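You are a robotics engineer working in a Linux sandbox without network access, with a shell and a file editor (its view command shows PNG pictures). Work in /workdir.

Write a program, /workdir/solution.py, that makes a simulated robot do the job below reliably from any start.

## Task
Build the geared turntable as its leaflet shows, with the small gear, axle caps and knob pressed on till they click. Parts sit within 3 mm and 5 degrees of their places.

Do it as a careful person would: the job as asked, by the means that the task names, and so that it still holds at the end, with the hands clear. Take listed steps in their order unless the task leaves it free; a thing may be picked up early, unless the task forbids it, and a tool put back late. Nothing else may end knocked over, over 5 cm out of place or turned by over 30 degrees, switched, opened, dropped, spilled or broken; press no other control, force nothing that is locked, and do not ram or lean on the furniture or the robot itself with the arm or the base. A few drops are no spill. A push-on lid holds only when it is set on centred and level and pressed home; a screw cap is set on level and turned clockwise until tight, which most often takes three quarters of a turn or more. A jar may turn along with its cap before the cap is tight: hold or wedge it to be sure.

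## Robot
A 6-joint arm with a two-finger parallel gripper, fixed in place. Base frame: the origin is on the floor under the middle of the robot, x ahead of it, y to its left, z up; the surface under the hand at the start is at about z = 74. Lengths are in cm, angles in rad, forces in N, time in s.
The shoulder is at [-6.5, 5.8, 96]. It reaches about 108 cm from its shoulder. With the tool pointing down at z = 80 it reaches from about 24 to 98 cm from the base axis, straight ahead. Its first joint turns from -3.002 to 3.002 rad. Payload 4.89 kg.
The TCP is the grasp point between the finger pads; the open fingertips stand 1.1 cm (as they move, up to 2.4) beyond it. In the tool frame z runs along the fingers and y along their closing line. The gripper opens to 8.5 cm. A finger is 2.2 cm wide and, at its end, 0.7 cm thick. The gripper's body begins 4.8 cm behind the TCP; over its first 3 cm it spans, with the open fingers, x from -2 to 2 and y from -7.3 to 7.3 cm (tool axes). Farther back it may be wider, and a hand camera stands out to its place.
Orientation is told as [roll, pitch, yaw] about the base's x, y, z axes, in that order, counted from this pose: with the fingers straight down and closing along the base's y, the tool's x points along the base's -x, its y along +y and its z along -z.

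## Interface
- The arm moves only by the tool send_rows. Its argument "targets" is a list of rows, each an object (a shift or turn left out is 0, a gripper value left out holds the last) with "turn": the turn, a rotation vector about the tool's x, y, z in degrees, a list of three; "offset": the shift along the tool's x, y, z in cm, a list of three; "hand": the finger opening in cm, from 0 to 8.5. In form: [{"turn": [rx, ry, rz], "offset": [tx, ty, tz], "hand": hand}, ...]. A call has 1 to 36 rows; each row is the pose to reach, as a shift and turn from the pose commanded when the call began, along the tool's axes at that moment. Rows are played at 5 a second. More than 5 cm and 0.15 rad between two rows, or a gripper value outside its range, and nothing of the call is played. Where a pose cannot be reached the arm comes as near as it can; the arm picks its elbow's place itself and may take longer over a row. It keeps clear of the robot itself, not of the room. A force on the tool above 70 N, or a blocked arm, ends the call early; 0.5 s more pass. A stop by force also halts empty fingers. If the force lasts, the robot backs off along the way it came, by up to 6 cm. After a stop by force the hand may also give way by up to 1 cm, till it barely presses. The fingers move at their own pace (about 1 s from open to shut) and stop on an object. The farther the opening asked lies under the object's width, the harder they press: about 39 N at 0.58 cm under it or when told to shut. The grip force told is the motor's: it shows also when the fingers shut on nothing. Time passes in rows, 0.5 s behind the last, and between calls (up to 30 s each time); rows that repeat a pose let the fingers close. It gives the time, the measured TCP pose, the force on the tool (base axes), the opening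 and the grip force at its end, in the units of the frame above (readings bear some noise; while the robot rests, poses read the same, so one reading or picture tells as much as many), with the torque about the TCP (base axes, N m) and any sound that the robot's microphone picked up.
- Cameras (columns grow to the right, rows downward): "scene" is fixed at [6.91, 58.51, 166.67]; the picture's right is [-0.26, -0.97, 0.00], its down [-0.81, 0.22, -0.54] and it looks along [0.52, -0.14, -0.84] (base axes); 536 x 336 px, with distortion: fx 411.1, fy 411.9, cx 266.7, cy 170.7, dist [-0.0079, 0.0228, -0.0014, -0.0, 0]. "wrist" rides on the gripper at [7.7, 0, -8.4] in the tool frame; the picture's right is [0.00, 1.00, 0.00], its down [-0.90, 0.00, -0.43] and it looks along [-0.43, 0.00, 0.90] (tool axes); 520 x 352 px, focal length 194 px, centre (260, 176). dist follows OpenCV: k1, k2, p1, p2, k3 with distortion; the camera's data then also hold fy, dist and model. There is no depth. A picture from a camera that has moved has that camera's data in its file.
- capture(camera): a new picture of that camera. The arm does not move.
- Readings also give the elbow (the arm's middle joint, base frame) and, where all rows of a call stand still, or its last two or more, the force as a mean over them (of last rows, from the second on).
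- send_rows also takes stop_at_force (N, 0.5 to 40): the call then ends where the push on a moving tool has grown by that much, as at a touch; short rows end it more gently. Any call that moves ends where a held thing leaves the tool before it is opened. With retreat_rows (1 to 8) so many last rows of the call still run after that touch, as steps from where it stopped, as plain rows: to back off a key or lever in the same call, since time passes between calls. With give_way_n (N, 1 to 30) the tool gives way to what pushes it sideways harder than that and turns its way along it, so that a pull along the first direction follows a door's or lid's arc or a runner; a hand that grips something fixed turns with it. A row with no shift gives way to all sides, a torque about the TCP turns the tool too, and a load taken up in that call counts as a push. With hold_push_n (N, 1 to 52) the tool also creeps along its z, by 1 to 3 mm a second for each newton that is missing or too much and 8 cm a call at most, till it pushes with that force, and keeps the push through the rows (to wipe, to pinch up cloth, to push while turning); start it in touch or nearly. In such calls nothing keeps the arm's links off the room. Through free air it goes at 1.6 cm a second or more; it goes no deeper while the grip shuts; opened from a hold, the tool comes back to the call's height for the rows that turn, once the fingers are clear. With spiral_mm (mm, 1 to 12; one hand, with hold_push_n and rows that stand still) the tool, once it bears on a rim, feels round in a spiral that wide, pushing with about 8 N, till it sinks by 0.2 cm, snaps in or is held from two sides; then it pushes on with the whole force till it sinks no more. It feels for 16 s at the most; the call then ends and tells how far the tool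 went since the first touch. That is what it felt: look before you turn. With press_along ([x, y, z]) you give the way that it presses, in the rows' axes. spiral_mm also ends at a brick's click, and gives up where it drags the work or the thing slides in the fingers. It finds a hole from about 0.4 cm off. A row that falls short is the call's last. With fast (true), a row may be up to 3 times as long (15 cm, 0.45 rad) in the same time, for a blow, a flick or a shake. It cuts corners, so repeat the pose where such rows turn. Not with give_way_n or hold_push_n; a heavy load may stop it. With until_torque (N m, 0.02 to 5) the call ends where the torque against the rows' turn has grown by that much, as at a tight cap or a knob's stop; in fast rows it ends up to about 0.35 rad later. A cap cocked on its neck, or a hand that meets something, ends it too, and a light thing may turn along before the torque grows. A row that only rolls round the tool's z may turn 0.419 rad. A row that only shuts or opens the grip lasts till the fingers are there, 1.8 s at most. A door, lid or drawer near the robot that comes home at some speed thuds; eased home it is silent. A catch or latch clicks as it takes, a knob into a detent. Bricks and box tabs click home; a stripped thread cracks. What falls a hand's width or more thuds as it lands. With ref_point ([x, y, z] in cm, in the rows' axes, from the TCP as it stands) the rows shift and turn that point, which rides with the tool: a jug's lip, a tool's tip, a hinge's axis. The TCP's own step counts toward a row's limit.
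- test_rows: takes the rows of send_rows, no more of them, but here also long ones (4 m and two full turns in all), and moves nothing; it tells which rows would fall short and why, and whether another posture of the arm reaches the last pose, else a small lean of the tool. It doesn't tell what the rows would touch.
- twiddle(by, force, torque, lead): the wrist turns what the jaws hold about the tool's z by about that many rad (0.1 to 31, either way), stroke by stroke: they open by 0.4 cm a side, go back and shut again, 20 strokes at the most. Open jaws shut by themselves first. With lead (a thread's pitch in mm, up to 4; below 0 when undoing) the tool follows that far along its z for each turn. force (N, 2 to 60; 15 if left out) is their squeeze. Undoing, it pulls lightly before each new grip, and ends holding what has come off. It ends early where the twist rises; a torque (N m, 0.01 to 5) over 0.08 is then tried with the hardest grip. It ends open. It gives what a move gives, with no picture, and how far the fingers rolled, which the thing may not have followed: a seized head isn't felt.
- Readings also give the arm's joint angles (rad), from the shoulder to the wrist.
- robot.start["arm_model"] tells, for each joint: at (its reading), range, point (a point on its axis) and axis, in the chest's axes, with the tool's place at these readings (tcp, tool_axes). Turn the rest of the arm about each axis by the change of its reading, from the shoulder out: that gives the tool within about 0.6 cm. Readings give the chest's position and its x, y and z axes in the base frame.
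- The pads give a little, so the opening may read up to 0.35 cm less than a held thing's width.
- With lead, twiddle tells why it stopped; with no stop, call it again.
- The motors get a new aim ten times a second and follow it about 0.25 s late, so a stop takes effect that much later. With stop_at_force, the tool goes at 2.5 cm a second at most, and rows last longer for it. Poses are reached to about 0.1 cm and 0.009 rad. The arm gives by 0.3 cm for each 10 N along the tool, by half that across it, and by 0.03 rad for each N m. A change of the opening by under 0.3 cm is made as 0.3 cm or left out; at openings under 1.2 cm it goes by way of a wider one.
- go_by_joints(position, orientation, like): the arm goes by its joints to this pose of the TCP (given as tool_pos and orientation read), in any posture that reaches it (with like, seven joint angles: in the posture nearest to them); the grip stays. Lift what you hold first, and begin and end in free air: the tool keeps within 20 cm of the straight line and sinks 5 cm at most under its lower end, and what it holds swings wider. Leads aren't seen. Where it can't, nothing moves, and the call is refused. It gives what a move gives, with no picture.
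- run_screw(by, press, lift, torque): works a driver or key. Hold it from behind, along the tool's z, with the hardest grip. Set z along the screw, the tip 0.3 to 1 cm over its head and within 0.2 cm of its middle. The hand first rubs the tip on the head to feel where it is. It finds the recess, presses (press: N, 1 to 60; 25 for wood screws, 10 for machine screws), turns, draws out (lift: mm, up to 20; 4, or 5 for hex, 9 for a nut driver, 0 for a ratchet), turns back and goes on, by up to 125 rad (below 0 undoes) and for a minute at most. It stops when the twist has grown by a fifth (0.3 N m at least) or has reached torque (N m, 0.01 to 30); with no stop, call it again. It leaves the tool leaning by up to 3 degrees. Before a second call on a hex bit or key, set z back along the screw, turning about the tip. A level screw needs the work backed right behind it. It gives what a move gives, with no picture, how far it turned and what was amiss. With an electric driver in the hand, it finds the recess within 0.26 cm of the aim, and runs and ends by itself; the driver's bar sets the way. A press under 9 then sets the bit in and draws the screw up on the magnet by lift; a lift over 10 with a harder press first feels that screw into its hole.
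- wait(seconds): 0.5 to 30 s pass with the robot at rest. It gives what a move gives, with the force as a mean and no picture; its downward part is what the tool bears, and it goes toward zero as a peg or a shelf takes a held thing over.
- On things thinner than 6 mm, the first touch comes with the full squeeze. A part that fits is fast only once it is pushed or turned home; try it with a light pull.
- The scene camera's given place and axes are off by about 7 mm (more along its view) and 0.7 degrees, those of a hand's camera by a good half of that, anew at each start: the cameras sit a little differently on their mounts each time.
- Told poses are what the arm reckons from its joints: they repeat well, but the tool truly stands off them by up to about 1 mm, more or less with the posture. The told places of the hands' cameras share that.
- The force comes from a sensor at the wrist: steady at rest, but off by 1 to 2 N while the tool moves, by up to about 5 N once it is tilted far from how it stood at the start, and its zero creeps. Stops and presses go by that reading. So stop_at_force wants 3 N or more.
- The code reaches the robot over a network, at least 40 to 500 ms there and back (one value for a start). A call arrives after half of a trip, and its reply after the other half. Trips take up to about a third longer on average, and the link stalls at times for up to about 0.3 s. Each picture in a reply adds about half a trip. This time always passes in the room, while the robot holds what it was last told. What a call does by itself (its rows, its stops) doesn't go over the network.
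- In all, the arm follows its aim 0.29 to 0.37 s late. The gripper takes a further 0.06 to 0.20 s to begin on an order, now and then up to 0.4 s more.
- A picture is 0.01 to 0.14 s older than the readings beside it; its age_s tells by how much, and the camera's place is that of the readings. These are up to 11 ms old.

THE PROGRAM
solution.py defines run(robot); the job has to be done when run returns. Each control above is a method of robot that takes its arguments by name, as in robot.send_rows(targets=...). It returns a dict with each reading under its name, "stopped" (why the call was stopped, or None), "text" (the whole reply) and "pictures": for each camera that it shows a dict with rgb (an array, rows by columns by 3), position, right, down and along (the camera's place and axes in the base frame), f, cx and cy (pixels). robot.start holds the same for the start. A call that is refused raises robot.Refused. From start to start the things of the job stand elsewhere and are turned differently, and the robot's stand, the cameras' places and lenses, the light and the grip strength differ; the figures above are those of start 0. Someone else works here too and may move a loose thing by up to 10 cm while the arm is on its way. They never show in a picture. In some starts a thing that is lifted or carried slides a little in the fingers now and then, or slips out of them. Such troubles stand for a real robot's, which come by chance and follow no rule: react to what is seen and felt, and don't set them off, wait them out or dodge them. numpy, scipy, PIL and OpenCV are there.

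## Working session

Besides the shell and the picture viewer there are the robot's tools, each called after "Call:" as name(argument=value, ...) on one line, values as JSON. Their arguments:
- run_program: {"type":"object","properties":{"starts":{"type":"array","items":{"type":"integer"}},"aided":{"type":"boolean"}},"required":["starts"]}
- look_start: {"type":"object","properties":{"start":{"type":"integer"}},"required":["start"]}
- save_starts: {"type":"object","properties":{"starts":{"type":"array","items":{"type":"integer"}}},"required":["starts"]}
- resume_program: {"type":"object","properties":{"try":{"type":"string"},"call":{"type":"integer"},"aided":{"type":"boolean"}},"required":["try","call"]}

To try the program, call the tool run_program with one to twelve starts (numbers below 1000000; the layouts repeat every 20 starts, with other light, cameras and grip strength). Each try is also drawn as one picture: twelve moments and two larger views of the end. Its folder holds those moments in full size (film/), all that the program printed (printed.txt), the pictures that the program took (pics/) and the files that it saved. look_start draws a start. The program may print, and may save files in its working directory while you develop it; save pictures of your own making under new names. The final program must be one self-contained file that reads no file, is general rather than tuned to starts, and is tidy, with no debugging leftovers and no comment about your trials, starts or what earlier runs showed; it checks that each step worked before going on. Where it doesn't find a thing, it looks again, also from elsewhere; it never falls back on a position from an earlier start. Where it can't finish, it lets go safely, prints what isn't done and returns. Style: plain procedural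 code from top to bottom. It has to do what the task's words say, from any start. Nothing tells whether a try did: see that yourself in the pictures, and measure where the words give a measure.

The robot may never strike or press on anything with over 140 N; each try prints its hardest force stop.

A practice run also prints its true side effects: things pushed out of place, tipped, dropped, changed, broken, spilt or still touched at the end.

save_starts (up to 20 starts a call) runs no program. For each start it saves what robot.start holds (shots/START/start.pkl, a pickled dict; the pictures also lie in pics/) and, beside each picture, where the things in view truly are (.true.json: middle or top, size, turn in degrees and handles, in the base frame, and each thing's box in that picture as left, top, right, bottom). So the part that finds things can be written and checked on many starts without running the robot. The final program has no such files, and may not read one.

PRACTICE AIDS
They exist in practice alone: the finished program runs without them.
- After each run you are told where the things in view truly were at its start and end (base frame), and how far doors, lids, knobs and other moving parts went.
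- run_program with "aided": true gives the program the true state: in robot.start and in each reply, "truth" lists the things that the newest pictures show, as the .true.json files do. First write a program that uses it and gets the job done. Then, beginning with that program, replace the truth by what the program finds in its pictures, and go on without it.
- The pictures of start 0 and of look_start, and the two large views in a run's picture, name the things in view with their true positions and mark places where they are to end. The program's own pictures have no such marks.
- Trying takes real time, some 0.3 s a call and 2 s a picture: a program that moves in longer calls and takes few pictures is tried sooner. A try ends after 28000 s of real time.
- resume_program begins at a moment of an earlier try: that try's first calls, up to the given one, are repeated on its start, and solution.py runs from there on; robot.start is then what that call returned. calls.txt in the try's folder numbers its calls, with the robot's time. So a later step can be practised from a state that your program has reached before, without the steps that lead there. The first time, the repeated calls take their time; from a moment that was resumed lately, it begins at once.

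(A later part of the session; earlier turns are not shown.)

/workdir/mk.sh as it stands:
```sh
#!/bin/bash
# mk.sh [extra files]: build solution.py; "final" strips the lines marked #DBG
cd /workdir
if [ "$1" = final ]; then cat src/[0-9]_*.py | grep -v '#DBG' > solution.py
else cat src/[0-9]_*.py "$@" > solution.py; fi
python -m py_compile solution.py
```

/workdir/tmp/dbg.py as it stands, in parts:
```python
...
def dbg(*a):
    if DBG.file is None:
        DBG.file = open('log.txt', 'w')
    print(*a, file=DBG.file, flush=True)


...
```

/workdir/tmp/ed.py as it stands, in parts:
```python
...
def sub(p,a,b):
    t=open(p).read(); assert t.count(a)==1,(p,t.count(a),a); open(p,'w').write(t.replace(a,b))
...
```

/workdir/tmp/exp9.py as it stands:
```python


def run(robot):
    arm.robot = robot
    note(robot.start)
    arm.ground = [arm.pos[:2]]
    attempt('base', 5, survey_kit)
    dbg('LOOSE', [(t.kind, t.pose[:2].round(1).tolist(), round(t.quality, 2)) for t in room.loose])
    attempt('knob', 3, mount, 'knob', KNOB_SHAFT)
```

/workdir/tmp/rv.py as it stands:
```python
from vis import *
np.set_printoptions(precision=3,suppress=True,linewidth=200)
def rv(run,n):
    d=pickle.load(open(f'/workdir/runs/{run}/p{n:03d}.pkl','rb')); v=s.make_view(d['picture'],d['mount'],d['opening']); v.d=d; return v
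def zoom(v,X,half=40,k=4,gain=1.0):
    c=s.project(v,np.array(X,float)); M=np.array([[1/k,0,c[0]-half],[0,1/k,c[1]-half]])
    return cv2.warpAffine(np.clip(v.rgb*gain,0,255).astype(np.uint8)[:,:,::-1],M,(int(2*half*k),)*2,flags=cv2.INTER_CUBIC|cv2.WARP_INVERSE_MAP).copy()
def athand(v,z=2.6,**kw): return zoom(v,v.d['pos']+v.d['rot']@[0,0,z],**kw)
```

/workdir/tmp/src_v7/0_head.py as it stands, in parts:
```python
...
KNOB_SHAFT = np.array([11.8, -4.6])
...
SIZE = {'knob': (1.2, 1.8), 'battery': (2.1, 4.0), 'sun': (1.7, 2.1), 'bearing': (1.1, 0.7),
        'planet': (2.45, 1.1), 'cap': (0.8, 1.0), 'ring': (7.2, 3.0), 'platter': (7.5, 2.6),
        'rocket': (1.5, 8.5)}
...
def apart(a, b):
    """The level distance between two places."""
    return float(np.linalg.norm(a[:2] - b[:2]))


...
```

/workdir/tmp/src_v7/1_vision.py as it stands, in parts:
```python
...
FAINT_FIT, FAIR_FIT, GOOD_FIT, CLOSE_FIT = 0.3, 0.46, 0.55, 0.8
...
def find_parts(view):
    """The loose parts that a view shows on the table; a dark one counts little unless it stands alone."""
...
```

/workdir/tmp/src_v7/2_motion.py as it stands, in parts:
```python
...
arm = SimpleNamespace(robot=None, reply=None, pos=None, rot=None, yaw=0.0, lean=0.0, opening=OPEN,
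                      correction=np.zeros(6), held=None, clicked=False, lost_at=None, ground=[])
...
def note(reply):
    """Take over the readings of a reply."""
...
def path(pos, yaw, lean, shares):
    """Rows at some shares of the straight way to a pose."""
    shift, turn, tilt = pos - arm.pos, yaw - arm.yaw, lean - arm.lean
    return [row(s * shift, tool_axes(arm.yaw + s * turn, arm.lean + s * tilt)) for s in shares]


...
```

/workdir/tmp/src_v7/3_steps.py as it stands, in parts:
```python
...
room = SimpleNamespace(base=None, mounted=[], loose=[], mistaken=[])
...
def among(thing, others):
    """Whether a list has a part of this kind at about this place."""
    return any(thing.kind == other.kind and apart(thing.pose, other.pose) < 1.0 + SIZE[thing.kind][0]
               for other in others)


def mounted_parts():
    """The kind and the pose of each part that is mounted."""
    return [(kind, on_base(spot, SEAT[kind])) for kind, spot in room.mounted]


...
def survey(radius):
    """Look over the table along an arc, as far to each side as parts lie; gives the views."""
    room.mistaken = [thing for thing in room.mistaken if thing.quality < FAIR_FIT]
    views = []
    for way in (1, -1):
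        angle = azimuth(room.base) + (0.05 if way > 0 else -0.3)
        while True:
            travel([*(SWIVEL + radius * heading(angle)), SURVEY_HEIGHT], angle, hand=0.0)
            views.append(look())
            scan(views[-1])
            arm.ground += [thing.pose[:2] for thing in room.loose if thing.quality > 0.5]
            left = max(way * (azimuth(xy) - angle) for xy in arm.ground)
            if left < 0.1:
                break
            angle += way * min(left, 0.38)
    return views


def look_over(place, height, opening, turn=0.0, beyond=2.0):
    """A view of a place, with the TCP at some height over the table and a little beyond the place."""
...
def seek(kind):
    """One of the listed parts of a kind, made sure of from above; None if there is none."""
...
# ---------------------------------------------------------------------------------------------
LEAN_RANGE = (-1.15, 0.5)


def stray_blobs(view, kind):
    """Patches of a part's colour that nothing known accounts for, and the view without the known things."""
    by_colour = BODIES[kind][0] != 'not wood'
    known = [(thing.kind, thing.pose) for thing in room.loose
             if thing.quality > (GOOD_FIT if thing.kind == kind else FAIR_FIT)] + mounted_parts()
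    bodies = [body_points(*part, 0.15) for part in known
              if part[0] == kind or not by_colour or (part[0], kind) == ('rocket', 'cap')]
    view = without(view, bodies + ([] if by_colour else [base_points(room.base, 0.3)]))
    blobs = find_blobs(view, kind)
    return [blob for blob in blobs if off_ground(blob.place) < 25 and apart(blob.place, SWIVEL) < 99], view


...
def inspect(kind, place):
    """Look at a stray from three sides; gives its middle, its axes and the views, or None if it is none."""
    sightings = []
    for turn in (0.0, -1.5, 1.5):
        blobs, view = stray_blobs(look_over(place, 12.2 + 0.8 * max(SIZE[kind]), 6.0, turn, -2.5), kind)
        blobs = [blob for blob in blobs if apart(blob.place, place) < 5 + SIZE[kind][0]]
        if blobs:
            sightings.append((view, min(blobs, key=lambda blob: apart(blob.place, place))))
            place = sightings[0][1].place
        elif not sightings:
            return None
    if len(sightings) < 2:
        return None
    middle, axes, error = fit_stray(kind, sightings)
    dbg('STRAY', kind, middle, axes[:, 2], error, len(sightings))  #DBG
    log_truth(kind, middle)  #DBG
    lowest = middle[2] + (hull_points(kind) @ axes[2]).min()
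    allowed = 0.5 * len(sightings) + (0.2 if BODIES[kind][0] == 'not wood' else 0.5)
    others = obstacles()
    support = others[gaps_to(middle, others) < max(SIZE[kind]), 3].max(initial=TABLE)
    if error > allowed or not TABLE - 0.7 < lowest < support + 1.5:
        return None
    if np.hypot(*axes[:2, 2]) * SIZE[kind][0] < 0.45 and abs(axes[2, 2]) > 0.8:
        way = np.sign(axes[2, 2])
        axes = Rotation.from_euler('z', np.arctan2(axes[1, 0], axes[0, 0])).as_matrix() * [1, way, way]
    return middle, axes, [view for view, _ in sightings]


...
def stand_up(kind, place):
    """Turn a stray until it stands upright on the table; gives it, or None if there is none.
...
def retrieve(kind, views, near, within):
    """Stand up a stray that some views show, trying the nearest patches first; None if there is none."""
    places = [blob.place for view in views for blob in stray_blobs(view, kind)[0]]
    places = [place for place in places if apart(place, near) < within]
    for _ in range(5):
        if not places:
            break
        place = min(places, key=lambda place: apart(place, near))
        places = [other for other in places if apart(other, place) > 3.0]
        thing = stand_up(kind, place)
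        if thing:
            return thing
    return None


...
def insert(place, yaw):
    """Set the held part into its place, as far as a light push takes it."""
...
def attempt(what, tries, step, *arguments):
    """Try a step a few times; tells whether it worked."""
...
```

```bash
cd /workdir && ls runs | tail -30 && cat tmp/inner.py && python tmp/inner.py 045 && cat tmp/t_250.py && cat tmp/exp9.py && cat runs/045_start250/printed.txt
```

```text
040_start148
041_start149
042_start150
042_start151
042_start152
042_start153
042_start154
042_start155
042_start156
042_start157
042_start158
042_start159
043_start1043
043_start1046
043_start153
043_start157
043_start159
043_start21
044_start1043
045_start250
045_start251
045_start252
045_start253
045_start254
045_start255
045_start256
045_start257
045_start258
045_start259
046_start250
"""inner.py RUN: for each start the last wrist picture that shows the gears inside the mounted ring."""
import sys, glob, os, re, json, numpy as np, cv2
from PIL import Image, ImageDraw
tiles=[]
for d in sorted(glob.glob(f'runs/{sys.argv[1]}_start*')):
    caps=[int(l.split()[0]) for l in open(d+'/calls.txt') if 'capture' in l]
    pics=sorted(glob.glob(d+'/pics/*.png'), key=lambda p:int(os.path.basename(p).split('_')[0]))
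    pics=[p for p in pics if not os.path.basename(p).startswith('000')]
    assert len(pics)==len(caps),(d,len(pics),len(caps))
    best=None
    for c,p in list(zip(caps,pics))[-40:]:
        im=np.asarray(Image.open(p).convert('RGB')).astype(float); L=np.log(im+6)
        a,b=L[...,0]-L[...,1],L[...,1]-L[...,2]
        orange=(a>0.5)&(b>0.2); blue=(b<-0.3)&(a<-0.05)
        n,lab,st,ce=cv2.connectedComponentsWithStats(cv2.morphologyEx(blue.astype(np.uint8),cv2.MORPH_CLOSE,np.ones((5,5))))
        if n<2: continue
        k=1+st[1:,4].argmax(); x,y,w,h,_=st[k]
        cnt=orange[y:y+h,x:x+w].sum()
        if cnt>0.12*w*h and w>120 and (best is None or w>0.85*best[3][2]): best=(c,p,cnt,(x,y,w,h))
    c,p,cnt,(x,y,w,h)=best
    print(d,'call',c,p)
    s=max(w,h)//2+8; cx,cy=x+w//2,y+h//2
    t=Image.open(p).convert('RGB').crop((cx-s,cy-s,cx+s,cy+s)).resize((300,300),Image.LANCZOS)
    ImageDraw.Draw(t).text((3,3),d.split('start')[1]+' call %d'%c,fill=(255,255,0)); tiles.append(t)
W=5; out=Image.new('RGB',(300*W,300*((len(tiles)+W-1)//W)))
for i,t in enumerate(tiles): out.paste(t,(300*(i%W),300*(i//W)))
out.save('tmp/inner.png')Traceback (most recent call last):
  File "/workdir/tmp/inner.py", line 20, in <module>
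    c,p,cnt,(x,y,w,h)=best
    ^^^^^^^^^^^^^^^^^
TypeError: cannot unpack non-iterable NoneType object
```

```bash
cd /workdir && sed -i 's/^    c,p,cnt,(x,y,w,h)=best/    if best is None: print(d,"no ring view"); continue\n    c,p,cnt,(x,y,w,h)=best/' tmp/inner.py && python tmp/inner.py 045; cat tmp/t_250.py; echo ------; cat tmp/exp9.py; echo -----; cat runs/045_start250/printed.txt; ls runs/045_start250 runs/045_start251; cat tmp/dbg.py
```

```text
runs/045_start250 no ring view
runs/045_start251 call 326 runs/045_start251/pics/370_wrist.png
runs/045_start252 call 320 runs/045_start252/pics/364_wrist.png
runs/045_start253 call 384 runs/045_start253/pics/433_wrist.png
runs/045_start254 call 358 runs/045_start254/pics/403_wrist.png
runs/045_start255 call 415 runs/045_start255/pics/464_wrist.png
runs/045_start256 call 417 runs/045_start256/pics/467_wrist.png
runs/045_start257 call 381 runs/045_start257/pics/432_wrist.png
runs/045_start258 call 356 runs/045_start258/pics/403_wrist.png
runs/045_start259 call 376 runs/045_start259/pics/423_wrist.png
import sys; sys.path.insert(0,'tmp')
from rv import *
import json
from PIL import Image
mount=pickle.load(open('runs/046_start250/p013.pkl','rb'))
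def old(n,opening):
    f=f'runs/045_start250/pics/{n:03d}_wrist'; p=json.load(open(f+'.json')); p['rgb']=np.asarray(Image.open(f+'.png').convert('RGB'))
    return s.make_view(p,mount['mount']-[.0,0,0,0,0,0],opening)
ims=[]
for v in (rv('046_start250',11),old(36,3.7),old(38,6),old(41,6),old(49,3.7),old(52,0)):
    m=s.colour_maps(v); X=[95.9,26.1,78]
    grid=np.array([[[x,y,74.] for x in np.arange(84,108,.25)] for y in np.arange(14,38,.25)])
    un=cv2.erode(v.free,np.ones((5,5),np.uint8)).astype(np.float32)
    out=[]
    for colour,inner,outer,z,share in s.PATTERNS[('rocket',)]:
        sc=s.pattern_score(v,grid,m,un,[(colour,inner,outer,z,1e-6)]); out.append(round(float(sc[46:51,46:51].max()/share),2))
    to=v.origin-[95.9,26.1,74]
    print('slant %.2f'%(np.hypot(*to[:2])/to[2]),'pattern',out,'rocket q %.2f'%s.fit_shape(v,'rocket',[95.9,26.1,74,0],reach=1.2)[1],'knob q %.2f'%s.fit_shape(v,'knob',[95.9,26.1,74,0],reach=1.2)[1],
          [(t.kind,round(t.quality,2)) for t in s.find_parts(v) if s.apart(t.pose,np.array(X))<5])
    a=zoom(v,X,half=65,k=2); w=s.SimpleNamespace(**vars(v)); w.rgb=np.dstack([m['red'],m['wood']*.6,m['dark']])*255
    ims.append(np.vstack([a,zoom(w,X,half=65,k=2)]))
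cv2.imwrite('tmp/t_250.png',np.hstack(ims))
------


def run(robot):
    arm.robot = robot
    note(robot.start)
    arm.ground = [arm.pos[:2]]
    attempt('base', 5, survey_kit)
    dbg('LOOSE', [(t.kind, t.pose[:2].round(1).tolist(), round(t.quality, 2)) for t in room.loose])
    attempt('knob', 3, mount, 'knob', KNOB_SHAFT)
-----
knob: it does not stand where it was seen
knob: it does not stand where it was seen
knob: it does not stand where it was seen
knob: it does not stand where it was seen
knob: it does not stand where it was seen
knob: it does not stand where it was seen
knob: the grip missed
knob: it does not stand where it was seen
knob: it does not stand where it was seen
knob: the grip missed
knob: it does not stand where it was seen
knob: it does not stand where it was seen
knob: it does not stand where it was seen
knob: it does not stand where it was seen
Not done: knob, battery, sun, bearing, bearing, bearing, planet, planet, planet, cap, cap, cap, ring, platter, rocket
runs/045_start250:
calls.txt
film
film.png
pics
printed.txt
solution.py

runs/045_start251:
calls.txt
film
film.png
pics
printed.txt
solution.py


import pickle, sys
np.set_printoptions(precision=3, suppress=True, linewidth=220)
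DBG = SimpleNamespace(n=0, verbose=False, calls=0, file=None)


def dbg(*a):
    if DBG.file is None:
        DBG.file = open('log.txt', 'w')
    print(*a, file=DBG.file, flush=True)


def log_reply(r):
    DBG.calls += 1
    if 'truth' in r:
        DBG.truth = r['truth']
    extra = {k: (v[:110] if isinstance(v, str) else v) for k, v in r.items() if v and k not in (
        't', 'tool_pos', 'orientation', 'force', 'wrist_torque', 'grip_width', 'grip_force', 'joint angles', 'elbow',
        "joints allow a turn about the tool's z of", 'chest position', 'chest axes', 'truth', 'pictures', 'text', 'arm_model')
        and not k.startswith('stopped in')}
    dbg('   .', r['t'], r['tool_pos'], r['orientation'], 'F', r['force'], 'T', r['wrist_torque'], 'w', r['grip_width'], r['grip_force'], extra or '')


def log_picture(p):
    DBG.n += 1
    DBG.calls += 1
    pickle.dump(dict(picture=p, mount=arm.correction, opening=arm.opening, pos=arm.pos, rot=arm.rot, truth=getattr(DBG, 'truth', None), base=room.base, mounted=room.mounted, held=arm.held and dict(vars(arm.held))), open(f'p{DBG.n:03d}.pkl', 'wb'))
    dbg('   picture', DBG.n, 'call', DBG.calls - 1)


def log_candidate(kind, pose, quality):
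    DBG.cands = getattr(DBG, 'cands', []) + [(kind, pose, quality)]


NAMES = {'planet gear': 'planet', 'axle cap': 'cap', 'small gear': 'sun', 'platter': 'platter', 'model rocket': 'rocket', 'speed knob': 'knob', 'axle bearing': 'bearing', 'battery': 'battery', 'ring gear': 'ring'}


def log_map():
    dbg('MAP', ' '.join(f'{t.kind[:4]}({t.pose[0]:.0f},{t.pose[1]:.0f})' for t in sorted(room.loose, key=lambda t: t.kind)))


def log_truth(kind, place):
    T = [t for t in getattr(DBG, 'truth', []) if NAMES.get(t['name']) == kind and np.linalg.norm(t['centre'][:2] - place[:2]) < 3]
    dbg(' TRUE', [((t['centre'][:2] - place[:2]).round(2), t['yaw'], t['tilt'], round(t['foot_top_z'][0] - place[2], 2), t['centre'][2]) for t in T])


def log_fits(fits):
    DBG.fits = fits
```

View /workdir/tmp/inner.png

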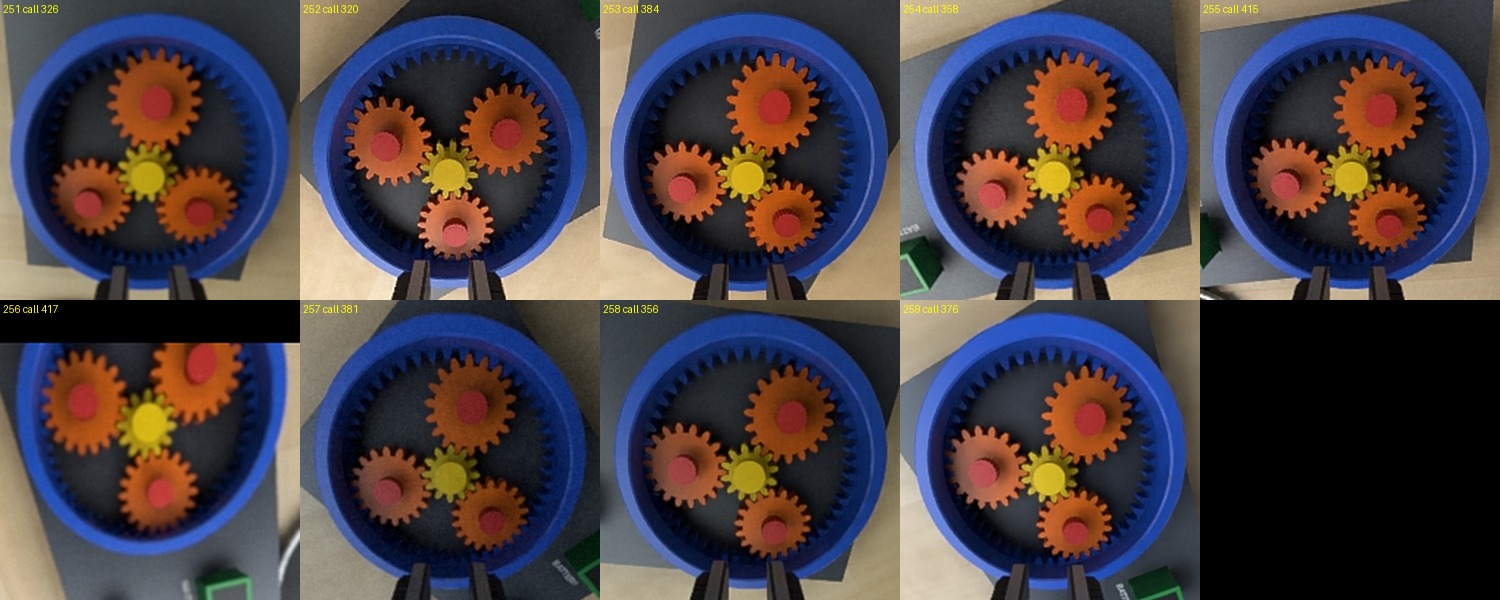

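```bash
cd /workdir && cat tmp/ed.py && cat tmp/rv.py && python - <<'EOF'
import sys; sys.path.insert(0,'tmp')
from ed import *
sub(S, '''def mounted_parts():
''', '''def ruled_out(kind, place):
    """Whether a sighting of a kind of part at about this place has proved wrong more than once."""
    sighting = SimpleNamespace(kind=kind, pose=place)
    return sum(among(sighting, [other]) for other in room.mistaken) > 1


def mounted_parts():
''')
sub(S, '''    room.mistaken = [thing for thing in room.mistaken if thing.quality < FAIR_FIT]
''', '''    room.mistaken = [thing for thing in room.mistaken
                     if thing.quality < FAIR_FIT or ruled_out(thing.kind, thing.pose)]
''')
sub(S, '''    places = [place for place in places if apart(place, near) < within]
''', '''    places = [place for place in places if apart(place, near) < within and not ruled_out(kind, place)]
''')
sub(S, '''        blobs, view = stray_blobs(look_over(place, 12.2 + 0.8 * max(SIZE[kind]), 6.0, turn, -2.5), kind)
''', '''        view = look_over(place, 12.2 + 0.8 * max(SIZE[kind]), 6.0, turn, -2.5)
        if kind in ROCKET_LIKE:
            list_rocket(view)
        blobs, view = stray_blobs(view, kind)
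''')
sub(S, '''LEAN_RANGE = (-1.15, 0.5)

''', '''LEAN_RANGE = (-1.15, 0.5)
# Parts for which the rocket's dark foot or a red fin may pass.
ROCKET_LIKE = ('knob', 'bearing', 'cap')


def list_rocket(view):
    """List the rocket anew if a view shows it clearly."""
    for rocket in find_parts(view):
        if rocket.kind == 'rocket' and rocket.quality > CLOSE_FIT:
            room.loose = [rocket] + [other for other in room.loose if not among(other, [rocket])]

''')
sub(S, '''              if part[0] == kind or not by_colour or (part[0], kind) == ('rocket', 'cap')]
''', '''              if part[0] == kind or not by_colour or (part[0] == 'rocket' and kind in ROCKET_LIKE)]
''')
EOF
diff -r src tmp/src_v7
```

```text
V,M,S,H='/workdir/src/1_vision.py','/workdir/src/2_motion.py','/workdir/src/3_steps.py','/workdir/src/0_head.py'
def sub(p,a,b):
    t=open(p).read(); assert t.count(a)==1,(p,t.count(a),a); open(p,'w').write(t.replace(a,b))
def redo(p,name,new):
    """replace the top-level def 'name'"""
    import re
    t=open(p).read(); m=re.search(r'^def %s\(.*?(?=^\S|\Z)'%name,t[t.index('def %s('%name):].replace('def','def',1),re.S|re.M)
    a=t.index('def %s('%name); m=re.search(r'\n\n\n(?=\S)|\Z',t[a:]); b=a+m.start()
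    open(p,'w').write(t[:a]+new.strip('\n')+('\n' if m.group()=='' else '')+t[b:] if new.strip() else t[:a]+t[a+m.end():])
from vis import *
np.set_printoptions(precision=3,suppress=True,linewidth=200)
def rv(run,n):
    d=pickle.load(open(f'/workdir/runs/{run}/p{n:03d}.pkl','rb')); v=s.make_view(d['picture'],d['mount'],d['opening']); v.d=d; return v
def zoom(v,X,half=40,k=4,gain=1.0):
    c=s.project(v,np.array(X,float)); M=np.array([[1/k,0,c[0]-half],[0,1/k,c[1]-half]])
    return cv2.warpAffine(np.clip(v.rgb*gain,0,255).astype(np.uint8)[:,:,::-1],M,(int(2*half*k),)*2,flags=cv2.INTER_CUBIC|cv2.WARP_INVERSE_MAP).copy()
def athand(v,z=2.6,**kw): return zoom(v,v.d['pos']+v.d['rot']@[0,0,z],**kw)
diff -r src/3_steps.py tmp/src_v7/3_steps.py
22,27d21
< def ruled_out(kind, place):
<     """Whether a sighting of a kind of part at about this place has proved wrong more than once."""
<     sighting = SimpleNamespace(kind=kind, pose=place)
<     return sum(among(sighting, [other]) for other in room.mistaken) > 1
< 
< 
77,78c71
<     room.mistaken = [thing for thing in room.mistaken
<                      if thing.quality < FAIR_FIT or ruled_out(thing.kind, thing.pose)]
---
>     room.mistaken = [thing for thing in room.mistaken if thing.quality < FAIR_FIT]
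371,379d363
< # Parts for which the rocket's dark foot or a red fin may pass.
< ROCKET_LIKE = ('knob', 'bearing', 'cap')
< 
< 
< def list_rocket(view):
<     """List the rocket anew if a view shows it clearly."""
<     for rocket in find_parts(view):
<         if rocket.kind == 'rocket' and rocket.quality > CLOSE_FIT:
<             room.loose = [rocket] + [other for other in room.loose if not among(other, [rocket])]
388c372
<               if part[0] == kind or not by_colour or (part[0] == 'rocket' and kind in ROCKET_LIKE)]
---
>               if part[0] == kind or not by_colour or (part[0], kind) == ('rocket', 'cap')]
412,415c396
<         view = look_over(place, 12.2 + 0.8 * max(SIZE[kind]), 6.0, turn, -2.5)
<         if kind in ROCKET_LIKE:
<             list_rocket(view)
<         blobs, view = stray_blobs(view, kind)
---
>         blobs, view = stray_blobs(look_over(place, 12.2 + 0.8 * max(SIZE[kind]), 6.0, turn, -2.5), kind)
543c524
<     places = [place for place in places if apart(place, near) < within and not ruled_out(kind, place)]
---
>     places = [place for place in places if apart(place, near) < within]
```

```bash
cd /workdir && cat > tmp/exp10.py <<'EOF'


def run(robot):
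    global list_rocket
    arm.robot = robot
    note(robot.start)
    arm.ground = [arm.pos[:2]]
    attempt('base', 5, survey_kit)
    dbg('LOOSE', [(t.kind, t.pose[:2].round(1).tolist(), round(t.quality, 2)) for t in room.loose])
    foot = np.array([95.9, 26.1, 74.0, 0.0])
    real = [t for t in room.loose if t.kind == 'knob' and apart(t.pose, foot) > 3]
    # A: the phantom comes first, through seek and through retrieve
    for kind in ('knob', 'bearing', 'cap'):
        keep = list(room.loose)
        room.loose = [t for t in keep if t.kind not in (kind, 'rocket')] + [SimpleNamespace(kind=kind, pose=foot, quality=0.8)]
        print('seek', kind, seek(kind), [(t.kind, t.pose[:2].round(1).tolist()) for t in room.loose if t.kind == 'rocket'], flush=True)
        room.loose = [t for t in keep if t.kind != 'rocket']
        room.mistaken = []
        print('stand_up', kind, stand_up(kind, foot[:3]), flush=True)
        room.loose = keep
    # B: without the rocket check, only the count of failures ends the loop
    list_rocket = lambda view: None
    room.mistaken = []
    for t in real:
        t.quality = 0.5
    room.loose = [t for t in room.loose if apart(t.pose, foot) > 3] + [SimpleNamespace(kind='knob', pose=foot, quality=0.8)]
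    print('B', attempt('knob', 8, mount, 'knob', KNOB_SHAFT))
EOF
./mk.sh tmp/dbg.py tmp/exp10.py; head -5 runs/045_start250/calls.txt
```

```text
1 0.1 s capture
2 20.2 s send_rows
3 20.3 s capture
4 26.7 s send_rows
5 26.8 s capture
```

Call:
resume_program(try="045_start250", call=1, aided=true)

```text
start 250: the program ran to its end; ended at 216 s after 101 calls; force stops 0; side effects: none; picture: runs/047_start250/film.png
truly, at the start (base frame, cm): turntable base middle [61.5, 30.2, 76.8], turned -48.0 degrees; battery middle [75.5, 20.5, 76.0], turned 78.0 degrees; axle bearing middle [54.4, 16.5, 74.3], turned 103.0 degrees; planet gear middle [43.9, 37.3, 74.5], turned 142.0 degrees; axle bearing middle [35.9, 47.6, 74.3], turned 30.0 degrees; planet gear middle [26.7, 31.8, 74.5], turned -119.0 degrees; axle bearing middle [51.9, 46.2, 74.3], turned 57.0 degrees; planet gear middle [36.4, 61.8, 74.5], turned 85.0 degrees; ring gear middle [82.0, -0.4, 75.5], turned 114.0 degrees; platter middle [82.6, 35.7, 75.3], turned 126.0 degrees; model rocket middle [95.9, 26.1, 78.2], turned 37.0 degrees; axle cap middle [74.9, 43.9, 74.5], turned -119.0 degrees; axle cap middle [62.9, 47.8, 74.5], turned 22.0 degrees; small gear middle [21.4, 44.8, 75.0], turned 47.0 degrees; speed knob middle [86.1, 15.2, 74.9], turned -45.0 degrees
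truly, at the end (base frame, cm): turntable base middle [61.5, 30.2, 76.8], turned -48.0 degrees; battery middle [75.5, 20.5, 76.0], turned 78.0 degrees; axle bearing middle [54.4, 16.5, 74.3], turned 103.0 degrees; planet gear middle [43.9, 37.3, 74.5], turned 142.0 degrees; axle bearing middle [35.9, 47.6, 74.3], turned 30.0 degrees; planet gear middle [26.7, 31.8, 74.5], turned -119.0 degrees; axle bearing middle [51.9, 46.2, 74.3], turned 57.0 degrees; planet gear middle [36.4, 61.8, 74.5], turned 85.0 degrees; ring gear middle [82.0, -0.4, 75.5], turned 114.0 degrees; platter middle [82.6, 35.7, 75.3], turned 126.0 degrees; model rocket middle [95.9, 26.1, 78.2], turned 37.0 degrees; axle cap middle [74.9, 43.9, 74.5], turned -119.0 degrees; axle cap middle [62.9, 47.8, 74.5], turned 22.0 degrees; small gear middle [21.4, 44.8, 75.0], turned 47.0 degrees; speed knob middle [63.7, 21.0, 78.7], turned -40.0 degrees
seek knob namespace(kind='knob', pose=array([86.11 , 15.208, 74.   ,  0.   ]), quality=0.9861111111111112, inspected=False) [('rocket', [96.0, 26.0])]
stand_up knob None
seek bearing None [('rocket', [95.8, 25.8])]
stand_up bearing None
seek cap namespace(kind='cap', pose=array([74.862, 43.877, 74.   ,  0.   ]), quality=0.8541666666666666, inspected=False) [('rocket', [95.8, 25.9])]
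stand_up cap None
knob: it does not stand where it was seen
knob: it does not stand where it was seen
B True
```

```bash
cd /workdir && ./mk.sh final && python tmp/lint.py; grep -nE "dbg|log_|truth|DBG" solution.py; cp solution.py tmp/solution_final_v8.py; rm -rf tmp/src_v8; cp -r src tmp/src_v8; md5sum solution.py
```

```text
unused top set()
   no doc: circle
   no doc: polygon
   no doc: square
   no doc: plainly_upright
   no doc: set_hand
   no doc: height_over_seat
   no doc: run
lines 1701 >120 0 >110 1 >100 58
c009873b79abdf90a54932bce1d1d60a  solution.py
```

Call:
run_program(starts=[260,261,262,263,264,265,266,267,268,269])

```text
start 260: the program ran to its end; ended at 861 s after 406 calls; force stops 0; side effects: none; picture: runs/048_start260/film.png
truly, at the start (base frame, cm): turntable base middle [62.7, 40.0, 76.8], turned -42.0 degrees; battery middle [50.8, 27.8, 76.0], turned -162.0 degrees; axle bearing middle [36.4, 58.2, 74.3], turned -94.0 degrees; planet gear middle [63.7, 69.5, 74.5], turned -37.0 degrees; axle bearing middle [55.6, 56.3, 74.3], turned 27.0 degrees; planet gear middle [45.0, 66.2, 74.5], turned -72.0 degrees; axle bearing middle [50.6, 75.1, 74.3], turned -136.0 degrees; planet gear middle [41.3, 43.2, 74.5], turned 168.0 degrees; ring gear middle [90.1, 11.0, 75.5], turned -103.0 degrees; platter middle [79.9, 48.7, 75.3], turned -48.0 degrees; model rocket middle [93.3, 39.5, 78.2], turned -84.0 degrees; axle cap middle [67.8, 63.2, 74.5], turned -83.0 degrees; axle cap middle [39.0, 35.7, 74.5], turned -139.0 degrees; axle cap middle [40.4, 62.1, 74.5], turned -103.0 degrees; small gear middle [30.6, 47.2, 75.0], turned 75.0 degrees; speed knob middle [62.5, 21.9, 74.9], turned -42.0 degrees
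truly, at the end (base frame, cm): turntable base middle [62.5, 39.7, 76.8], turned -42.0 degrees; battery middle [70.9, 36.6, 78.0], turned -132.0 degrees; ring gear middle [60.0, 42.1, 79.1], turned -69.0 degrees; platter middle [59.9, 42.0, 81.3], turned -43.0 degrees; model rocket middle [59.9, 42.0, 85.4], turned -71.0 degrees; speed knob middle [65.6, 30.7, 78.7], turned -35.0 degrees; turntable leaflet middle [89.3, 67.7, 87.3], turned -47.0 degrees
sun: it does not stand where it was seen
The turntable is built.

start 261: the program ran to its end; ended at 870 s after 402 calls; force stops 0; side effects: none; picture: runs/048_start261/film.png
truly, at the start (base frame, cm): turntable base middle [62.3, 25.8, 76.8], turned 101.0 degrees; battery middle [97.3, 29.9, 76.0], turned -157.0 degrees; axle bearing middle [45.7, 73.8, 74.3], turned 34.0 degrees; planet gear middle [65.9, 49.1, 74.5], turned 127.0 degrees; axle bearing middle [38.1, 44.4, 74.3], turned -132.0 degrees; planet gear middle [42.8, 57.2, 74.5], turned 53.0 degrees; axle bearing middle [43.9, 45.9, 74.3], turned 120.0 degrees; planet gear middle [49.5, 67.7, 74.5], turned -154.0 degrees; ring gear middle [82.9, 2.4, 75.5], turned 15.0 degrees; platter middle [80.8, 41.1, 75.3], turned -135.0 degrees; model rocket middle [64.0, 64.6, 78.2], turned 10.0 degrees; axle cap middle [31.5, 33.0, 74.5], turned -44.0 degrees; axle cap middle [47.4, 54.4, 74.5], turned 146.0 degrees; small gear middle [70.3, 54.5, 75.0], turned -120.0 degrees; speed knob middle [71.3, 9.3, 74.9], turned 88.0 degrees
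truly, at the end (base frame, cm): turntable base middle [62.3, 25.8, 76.8], turned 101.0 degrees; battery middle [57.4, 33.2, 78.0], turned -169.0 degrees; ring gear middle [63.1, 22.3, 79.1], turned 60.0 degrees; platter middle [63.0, 22.3, 81.3], turned -143.0 degrees; model rocket middle [62.9, 22.3, 85.4], turned -17.0 degrees; speed knob middle [65.2, 34.8, 78.7], turned 111.0 degrees
The turntable is built.

start 262: the program ran to its end; ended at 751 s after 372 calls; force stops 0; side effects: none; picture: runs/048_start262/film.png
truly, at the start (base frame, cm): turntable base middle [68.3, 1.5, 76.8], turned -91.0 degrees; battery middle [51.7, -8.1, 76.0], turned 86.0 degrees; axle bearing middle [76.2, 22.5, 74.3], turned 128.0 degrees; planet gear middle [76.8, 30.5, 74.5], turned 28.0 degrees; axle bearing middle [88.0, 30.2, 74.3], turned -179.0 degrees; planet gear middle [80.4, 43.6, 74.5], turned 42.0 degrees; axle bearing middle [66.6, 35.0, 74.3], turned 64.0 degrees; planet gear middle [50.3, 20.0, 74.5], turned -86.0 degrees; ring gear middle [66.3, -28.9, 75.5], turned -80.0 degrees; platter middle [87.9, -4.1, 75.3], turned 15.0 degrees; model rocket middle [88.6, 23.9, 78.2], turned -84.0 degrees; axle cap middle [64.3, 27.3, 74.5], turned 57.0 degrees; axle cap middle [57.3, 20.3, 74.5], turned -91.0 degrees; axle cap middle [53.1, 9.2, 74.5], turned -137.0 degrees; small gear middle [91.2, 9.2, 75.0], turned -63.0 degrees; speed knob middle [59.4, -16.3, 74.9], turned 166.0 degrees
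truly, at the end (base frame, cm): turntable base middle [68.3, 1.7, 76.8], turned -91.0 degrees; battery middle [71.6, -6.6, 78.0], turned 88.0 degrees; ring gear middle [68.5, 5.2, 79.1], turned -50.0 degrees; platter middle [68.4, 5.2, 81.3], turned 22.0 degrees; model rocket middle [68.3, 5.2, 85.4], turned -97.0 degrees; speed knob middle [63.6, -6.5, 78.7], turned 178.0 degrees; turntable leaflet middle [109.8, 3.9, 87.3], turned -91.0 degrees
The turntable is built.

start 263: the program ran to its end; ended at 831 s after 430 calls; force stops 0; side effects: none; picture: runs/048_start263/film.png
truly, at the start (base frame, cm): turntable base middle [44.9, 36.3, 76.8], turned -129.0 degrees; battery middle [71.3, 12.1, 76.0], turned -113.0 degrees; axle bearing middle [26.0, 40.8, 74.3], turned -79.0 degrees; planet gear middle [54.0, 52.6, 74.5], turned 45.0 degrees; axle bearing middle [64.2, 30.7, 74.3], turned 134.0 degrees; planet gear middle [40.2, 58.0, 74.5], turned -66.0 degrees; axle bearing middle [32.1, 73.7, 74.3], turned 27.0 degrees; planet gear middle [38.0, 68.2, 74.5], turned 142.0 degrees; ring gear middle [94.2, 25.7, 75.5], turned 61.0 degrees; platter middle [76.7, 40.4, 75.3], turned 130.0 degrees; model rocket middle [55.4, 23.3, 78.2], turned 120.0 degrees; axle cap middle [54.3, 71.2, 74.5], turned -7.0 degrees; axle cap middle [28.3, 30.2, 74.5], turned -156.0 degrees; axle cap middle [20.9, 45.5, 74.5], turned 77.0 degrees; small gear middle [35.3, 52.9, 75.0], turned 105.0 degrees; speed knob middle [84.8, 11.8, 74.9], turned -20.0 degrees
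truly, at the end (base frame, cm): turntable base middle [44.9, 36.2, 76.8], turned -129.0 degrees; battery middle [42.3, 27.7, 78.0], turned -39.0 degrees; ring gear middle [47.2, 38.9, 79.1], turned 69.0 degrees; platter middle [47.1, 38.9, 81.3], turned 144.0 degrees; model rocket middle [47.1, 38.9, 85.4], turned 144.0 degrees; speed knob middle [36.1, 32.7, 78.7], turned 19.0 degrees
sun: it does not stand where it was seen
planet: it slid between the fingers
planet: it slid between the fingers
The turntable is built.

start 264: the program ran to its end; ended at 862 s after 405 calls; force stops 0; side effects: none; picture: runs/048_start264/film.png
truly, at the start (base frame, cm): turntable base middle [60.0, 27.1, 76.8], turned -91.0 degrees; battery middle [74.6, 0.6, 76.0], turned -51.0 degrees; axle bearing middle [51.4, 11.6, 74.3], turned 91.0 degrees; planet gear middle [68.9, 59.4, 74.5], turned -78.0 degrees; axle bearing middle [86.6, 43.9, 74.3], turned -31.0 degrees; planet gear middle [75.4, 37.3, 74.5], turned -159.0 degrees; axle bearing middle [61.1, 44.8, 74.3], turned 87.0 degrees; planet gear middle [57.8, 50.5, 74.5], turned 95.0 degrees; ring gear middle [50.9, -15.0, 75.5], turned -149.0 degrees; platter middle [78.9, 18.4, 75.3], turned -103.0 degrees; model rocket middle [44.4, 52.6, 78.2], turned -52.0 degrees; axle cap middle [64.5, 51.6, 74.5], turned 20.0 degrees; axle cap middle [37.9, 56.3, 74.5], turned 68.0 degrees; small gear middle [69.7, 47.3, 75.0], turned -67.0 degrees; speed knob middle [64.6, 10.3, 74.9], turned 44.0 degrees
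truly, at the end (base frame, cm): turntable base middle [60.0, 27.1, 76.8], turned -91.0 degrees; battery middle [63.1, 18.8, 78.0], turned -91.0 degrees; ring gear middle [60.1, 30.6, 79.1], turned -110.0 degrees; platter middle [60.0, 30.6, 81.3], turned -88.0 degrees; model rocket middle [60.0, 30.6, 85.4], turned -4.0 degrees; speed knob middle [55.2, 18.9, 78.7], turned 54.0 degrees
The turntable is built.

start 265: the program ran to its end; ended at 1110 s after 527 calls; force stops 0; side effects: none; picture: runs/048_start265/film.png
truly, at the start (base frame, cm): turntable base middle [71.5, 7.0, 76.8], turned -90.0 degrees; battery middle [95.5, 3.0, 76.0], turned -122.0 degrees; axle bearing middle [91.4, 21.2, 74.3], turned -160.0 degrees; planet gear middle [85.5, 34.7, 74.5], turned 54.0 degrees; axle bearing middle [75.4, 52.1, 74.3], turned 13.0 degrees; planet gear middle [60.0, 25.9, 74.5], turned -24.0 degrees; axle bearing middle [59.1, 7.0, 74.3], turned 162.0 degrees; planet gear middle [66.9, 49.7, 74.5], turned 146.0 degrees; ring gear middle [65.5, -30.2, 75.5], turned -39.0 degrees; platter middle [93.4, -14.5, 75.3], turned 151.0 degrees; model rocket middle [61.8, 34.4, 78.2], turned -75.0 degrees; axle cap middle [96.4, 8.8, 74.5], turned -164.0 degrees; axle cap middle [69.9, 24.0, 74.5], turned -38.0 degrees; axle cap middle [72.8, 30.1, 74.5], turned 153.0 degrees; small gear middle [84.2, 48.6, 75.0], turned -118.0 degrees; speed knob middle [60.3, -7.1, 74.9], turned 100.0 degrees
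truly, at the end (base frame, cm): turntable base middle [71.4, 7.0, 76.8], turned -90.0 degrees; battery middle [74.8, -1.2, 78.0], turned -90.0 degrees; ring gear middle [71.5, 10.6, 79.1], turned -4.0 degrees; platter middle [71.4, 10.6, 81.3], turned 170.0 degrees; model rocket middle [71.4, 10.5, 85.4], turned -97.0 degrees; speed knob middle [66.8, -1.3, 78.7], turned 114.0 degrees
knob: it does not stand where it was seen
sun: it slipped out of the fingers
cap: it slipped out of the fingers
ring: it does not go in
The turntable is built.

start 266: the program ran to its end; ended at 788 s after 377 calls; force stops 0; side effects: none; picture: runs/048_start266/film.png
truly, at the start (base frame, cm): turntable base middle [62.9, 17.0, 76.8], turned 143.0 degrees; battery middle [85.9, 16.4, 76.0], turned -158.0 degrees; axle bearing middle [32.3, 30.3, 74.3], turned 140.0 degrees; planet gear middle [54.6, 40.3, 74.5], turned 104.0 degrees; axle bearing middle [72.7, 42.8, 74.3], turned -51.0 degrees; planet gear middle [48.8, 31.9, 74.5], turned -130.0 degrees; axle bearing middle [44.7, 51.5, 74.3], turned -98.0 degrees; planet gear middle [49.5, 61.3, 74.5], turned -99.0 degrees; ring gear middle [83.8, -5.8, 75.5], turned 100.0 degrees; platter middle [81.4, 30.8, 75.3], turned -155.0 degrees; model rocket middle [52.5, 51.1, 78.2], turned 178.0 degrees; axle cap middle [34.1, 24.2, 74.5], turned 91.0 degrees; axle cap middle [29.5, 51.0, 74.5], turned 46.0 degrees; axle cap middle [41.5, 58.3, 74.5], turned -133.0 degrees; small gear middle [67.6, 51.5, 75.0], turned 171.0 degrees; speed knob middle [65.9, 35.4, 74.9], turned 55.0 degrees
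truly, at the end (base frame, cm): turntable base middle [62.9, 16.9, 76.8], turned 143.0 degrees; battery middle [54.2, 19.1, 78.0], turned -127.0 degrees; platter middle [65.8, 14.8, 81.3], turned -163.0 degrees; model rocket middle [65.7, 14.8, 85.4], turned 146.0 degrees; speed knob middle [59.0, 25.6, 78.7], turned 50.0 degrees
sun: it does not stand where it was seen
The turntable is built.

start 267: the program ran to its end; ended at 660 s after 355 calls; force stops 0; side effects: none; picture: runs/048_start267/film.png
truly, at the start (base frame, cm): turntable base middle [47.1, 46.8, 76.8], turned -49.0 degrees; battery middle [59.0, 34.2, 76.0], turned -31.0 degrees; axle bearing middle [28.5, 79.9, 74.3], turned 51.0 degrees; planet gear middle [66.1, 65.5, 74.5], turned -44.0 degrees; axle bearing middle [21.3, 49.0, 74.3], turned -45.0 degrees; planet gear middle [30.7, 58.5, 74.5], turned 28.0 degrees; axle bearing middle [58.3, 63.5, 74.3], turned -101.0 degrees; planet gear middle [13.5, 76.4, 74.5], turned -156.0 degrees; ring gear middle [78.6, 26.0, 75.5], turned 140.0 degrees; platter middle [72.3, 48.9, 75.3], turned -57.0 degrees; model rocket middle [18.6, 57.0, 78.2], turned 38.0 degrees; axle cap middle [27.1, 71.8, 74.5], turned 179.0 degrees; axle cap middle [28.6, 46.5, 74.5], turned 27.0 degrees; axle cap middle [18.1, 70.3, 74.5], turned 148.0 degrees; small gear middle [58.0, 53.9, 75.0], turned 48.0 degrees; speed knob middle [55.2, 25.8, 74.9], turned 145.0 degrees
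truly, at the end (base frame, cm): turntable base middle [47.0, 46.7, 76.8], turned -48.0 degrees; battery middle [55.0, 42.8, 78.0], turned -48.0 degrees; ring gear middle [44.7, 49.3, 79.1], turned 173.0 degrees; platter middle [44.7, 49.3, 81.3], turned -42.0 degrees; model rocket middle [44.6, 49.3, 85.4], turned 11.0 degrees; speed knob middle [49.1, 37.5, 78.7], turned 159.0 degrees
The turntable is built.

start 268: the program ran to its end; ended at 902 s after 388 calls; force stops 0; side effects: none; picture: runs/048_start268/film.png
truly, at the start (base frame, cm): turntable base middle [64.5, 25.0, 76.8], turned -44.0 degrees; battery middle [78.9, 15.9, 76.0], turned 4.0 degrees; axle bearing middle [43.4, 46.9, 74.3], turned 8.0 degrees; planet gear middle [68.2, 43.9, 74.5], turned 81.0 degrees; axle bearing middle [57.4, 69.7, 74.3], turned 120.0 degrees; planet gear middle [30.4, 58.8, 74.5], turned -99.0 degrees; axle bearing middle [42.2, 15.6, 74.3], turned -53.0 degrees; planet gear middle [48.8, 43.0, 74.5], turned -141.0 degrees; ring gear middle [97.6, 12.5, 75.5], turned -2.0 degrees; platter middle [84.5, 29.4, 75.3], turned -45.0 degrees; model rocket middle [73.9, 5.8, 78.2], turned 171.0 degrees; axle cap middle [45.7, 51.7, 74.5], turned -33.0 degrees; axle cap middle [47.1, 17.0, 74.5], turned 99.0 degrees; axle cap middle [33.3, 24.0, 74.5], turned 73.0 degrees; small gear middle [37.6, 38.4, 75.0], turned -30.0 degrees; speed knob middle [54.7, 9.7, 74.9], turned 160.0 degrees
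truly, at the end (base frame, cm): turntable base middle [64.5, 24.9, 76.8], turned -45.0 degrees; battery middle [72.9, 21.4, 78.0], turned 46.0 degrees; ring gear middle [62.0, 27.3, 79.1], turned -27.0 degrees; platter middle [62.0, 27.4, 81.3], turned -40.0 degrees; model rocket middle [62.0, 27.4, 85.4], turned -169.0 degrees; speed knob middle [67.1, 15.8, 78.7], turned 165.0 degrees; turntable leaflet middle [91.4, 52.7, 87.3], turned -39.0 degrees
bearing: it does not stand where it was seen
The turntable is built.

start 269: the program ran to its end; ended at 747 s after 369 calls; force stops 0; side effects: none; picture: runs/048_start269/film.png
truly, at the start (base frame, cm): turntable base middle [59.7, 30.3, 76.8], turned -48.0 degrees; battery middle [69.6, 17.7, 76.0], turned -6.0 degrees; axle bearing middle [47.2, 67.6, 74.3], turned 148.0 degrees; planet gear middle [41.0, 35.8, 74.5], turned 11.0 degrees; axle bearing middle [28.9, 57.5, 74.3], turned -101.0 degrees; planet gear middle [48.9, 55.1, 74.5], turned -115.0 degrees; axle bearing middle [51.7, 45.9, 74.3], turned -132.0 degrees; planet gear middle [38.1, 51.8, 74.5], turned 64.0 degrees; ring gear middle [99.1, 16.9, 75.5], turned 46.0 degrees; platter middle [83.5, 34.2, 75.3], turned -132.0 degrees; model rocket middle [79.0, 14.0, 78.2], turned -66.0 degrees; axle cap middle [42.2, 44.7, 74.5], turned -102.0 degrees; axle cap middle [24.5, 43.9, 74.5], turned -79.0 degrees; axle cap middle [28.9, 38.1, 74.5], turned 53.0 degrees; small gear middle [46.8, 24.5, 75.0], turned -8.0 degrees; speed knob middle [63.8, 11.7, 74.9], turned -34.0 degrees
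truly, at the end (base frame, cm): turntable base middle [59.7, 30.1, 76.8], turned -48.0 degrees; battery middle [67.7, 26.2, 78.0], turned 41.0 degrees; platter middle [57.3, 32.8, 81.3], turned -123.0 degrees; model rocket middle [57.3, 32.7, 85.4], turned -44.0 degrees; speed knob middle [61.8, 20.8, 78.7], turned -24.0 degrees; turntable leaflet middle [90.7, 56.6, 87.3], turned -40.0 degrees
The turntable is built.
```

```bash
cd /workdir && md5sum solution.py && python tmp/inner.py 048 && cat > tmp/ends.py <<'EOF'
import numpy as np, sys
# start: base(x,y,yaw), battery(x,y,yaw), ring, platter, rocket, knob  (true end positions as told)
R048={260:((62.5,39.7,-42),(70.9,36.6,-132),(60.0,42.1),(59.9,42.0),(59.9,42.0),(65.6,30.7)),
261:((62.3,25.8,101),(57.4,33.2,-169),(63.1,22.3),(63.0,22.3),(62.9,22.3),(65.2,34.8)),
262:((68.3,1.7,-91),(71.6,-6.6,88),(68.5,5.2),(68.4,5.2),(68.3,5.2),(63.6,-6.5)),
263:((44.9,36.2,-129),(42.3,27.7,-39),(47.2,38.9),(47.1,38.9),(47.1,38.9),(36.1,32.7)),
264:((60.0,27.1,-91),(63.1,18.8,-91),(60.1,30.6),(60.0,30.6),(60.0,30.6),(55.2,18.9)),
265:((71.4,7.0,-90),(74.8,-1.2,-90),(71.5,10.6),(71.4,10.6),(71.4,10.5),(66.8,-1.3)),
266:((62.9,16.9,143),(54.2,19.1,-127),None,(65.8,14.8),(65.7,14.8),(59.0,25.6)),
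267:((47.0,46.7,-48),(55.0,42.8,-48),(44.7,49.3),(44.7,49.3),(44.6,49.3),(49.1,37.5)),
268:((64.5,24.9,-45),(72.9,21.4,46),(62.0,27.3),(62.0,27.4),(62.0,27.4),(67.1,15.8)),
269:((59.7,30.1,-48),(67.7,26.2,41),None,(57.3,32.8),(57.3,32.7),(61.8,20.8))}
def show(R):
    for n,(b,bat,ring,pl,ro,kn) in R.items():
        y=np.radians(b[2]); M=np.array([[np.cos(y),-np.sin(y)],[np.sin(y),np.cos(y)]])
        ax=np.array(b[:2])-3.5*M[:,0]
        d=lambda p,s=(0,0): 'n/a ' if p is None else '%.1f'%(10*np.linalg.norm(np.array(p[:2])-ax-M@s))
        print(n,'mm off: battery',d(bat,(11.8,3.4)),'turn',(bat[2]-b[2]+45)%90-45,'knob',d(kn,(11.8,-4.6)),'ring',d(ring),'platter',d(pl),'rocket',d(ro))
if __name__=='__main__': show(R048)
EOF
python tmp/ends.py; ls runs/048_start260/film
```

```text
c009873b79abdf90a54932bce1d1d60a  solution.py
runs/048_start260 call 339 runs/048_start260/pics/384_wrist.png
runs/048_start261 call 354 runs/048_start261/pics/401_wrist.png
runs/048_start262 call 324 runs/048_start262/pics/369_wrist.png
runs/048_start263 call 380 runs/048_start263/pics/427_wrist.png
runs/048_start264 call 355 runs/048_start264/pics/404_wrist.png
runs/048_start265 call 477 runs/048_start265/pics/531_wrist.png
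runs/048_start266 call 329 runs/048_start266/pics/376_wrist.png
runs/048_start267 call 318 runs/048_start267/pics/362_wrist.png
runs/048_start268 call 338 runs/048_start268/pics/385_wrist.png
runs/048_start269 call 321 runs/048_start269/pics/366_wrist.png
260 mm off: battery 0.8 turn 0 knob 0.3 ring 1.2 platter 0.4 rocket 0.4
261 mm off: battery 1.0 turn 0 knob 0.4 ring 1.5 platter 0.7 rocket 0.9
262 mm off: battery 0.7 turn -1 knob 0.5 ring 1.4 platter 0.4 rocket 0.6
263 mm off: battery 0.9 turn 0 knob 0.6 ring 1.0 platter 0.2 rocket 0.2
264 mm off: battery 1.7 turn 0 knob 0.6 ring 0.4 platter 0.6 rocket 0.6
265 mm off: battery 1.0 turn 0 knob 0.0 ring 1.4 platter 1.0 rocket 0.0
266 mm off: battery 0.8 turn 0 knob 0.5 ring n/a  platter 1.0 rocket 0.1
267 mm off: battery 0.8 turn 0 knob 0.6 ring 0.4 platter 0.4 rocket 0.6
268 mm off: battery 1.3 turn 1 knob 0.3 ring 0.8 platter 0.4 rocket 0.4
269 mm off: battery 0.8 turn -1 knob 0.6 ring n/a  platter 1.1 rocket 0.6
00_0s.png
01_31s.png
02_79s.png
03_104s.png
04_130s.png
05_200s.png
06_252s.png
07_367s.png
08_459s.png
09_572s.png
10_790s.png
11_861s.png
```

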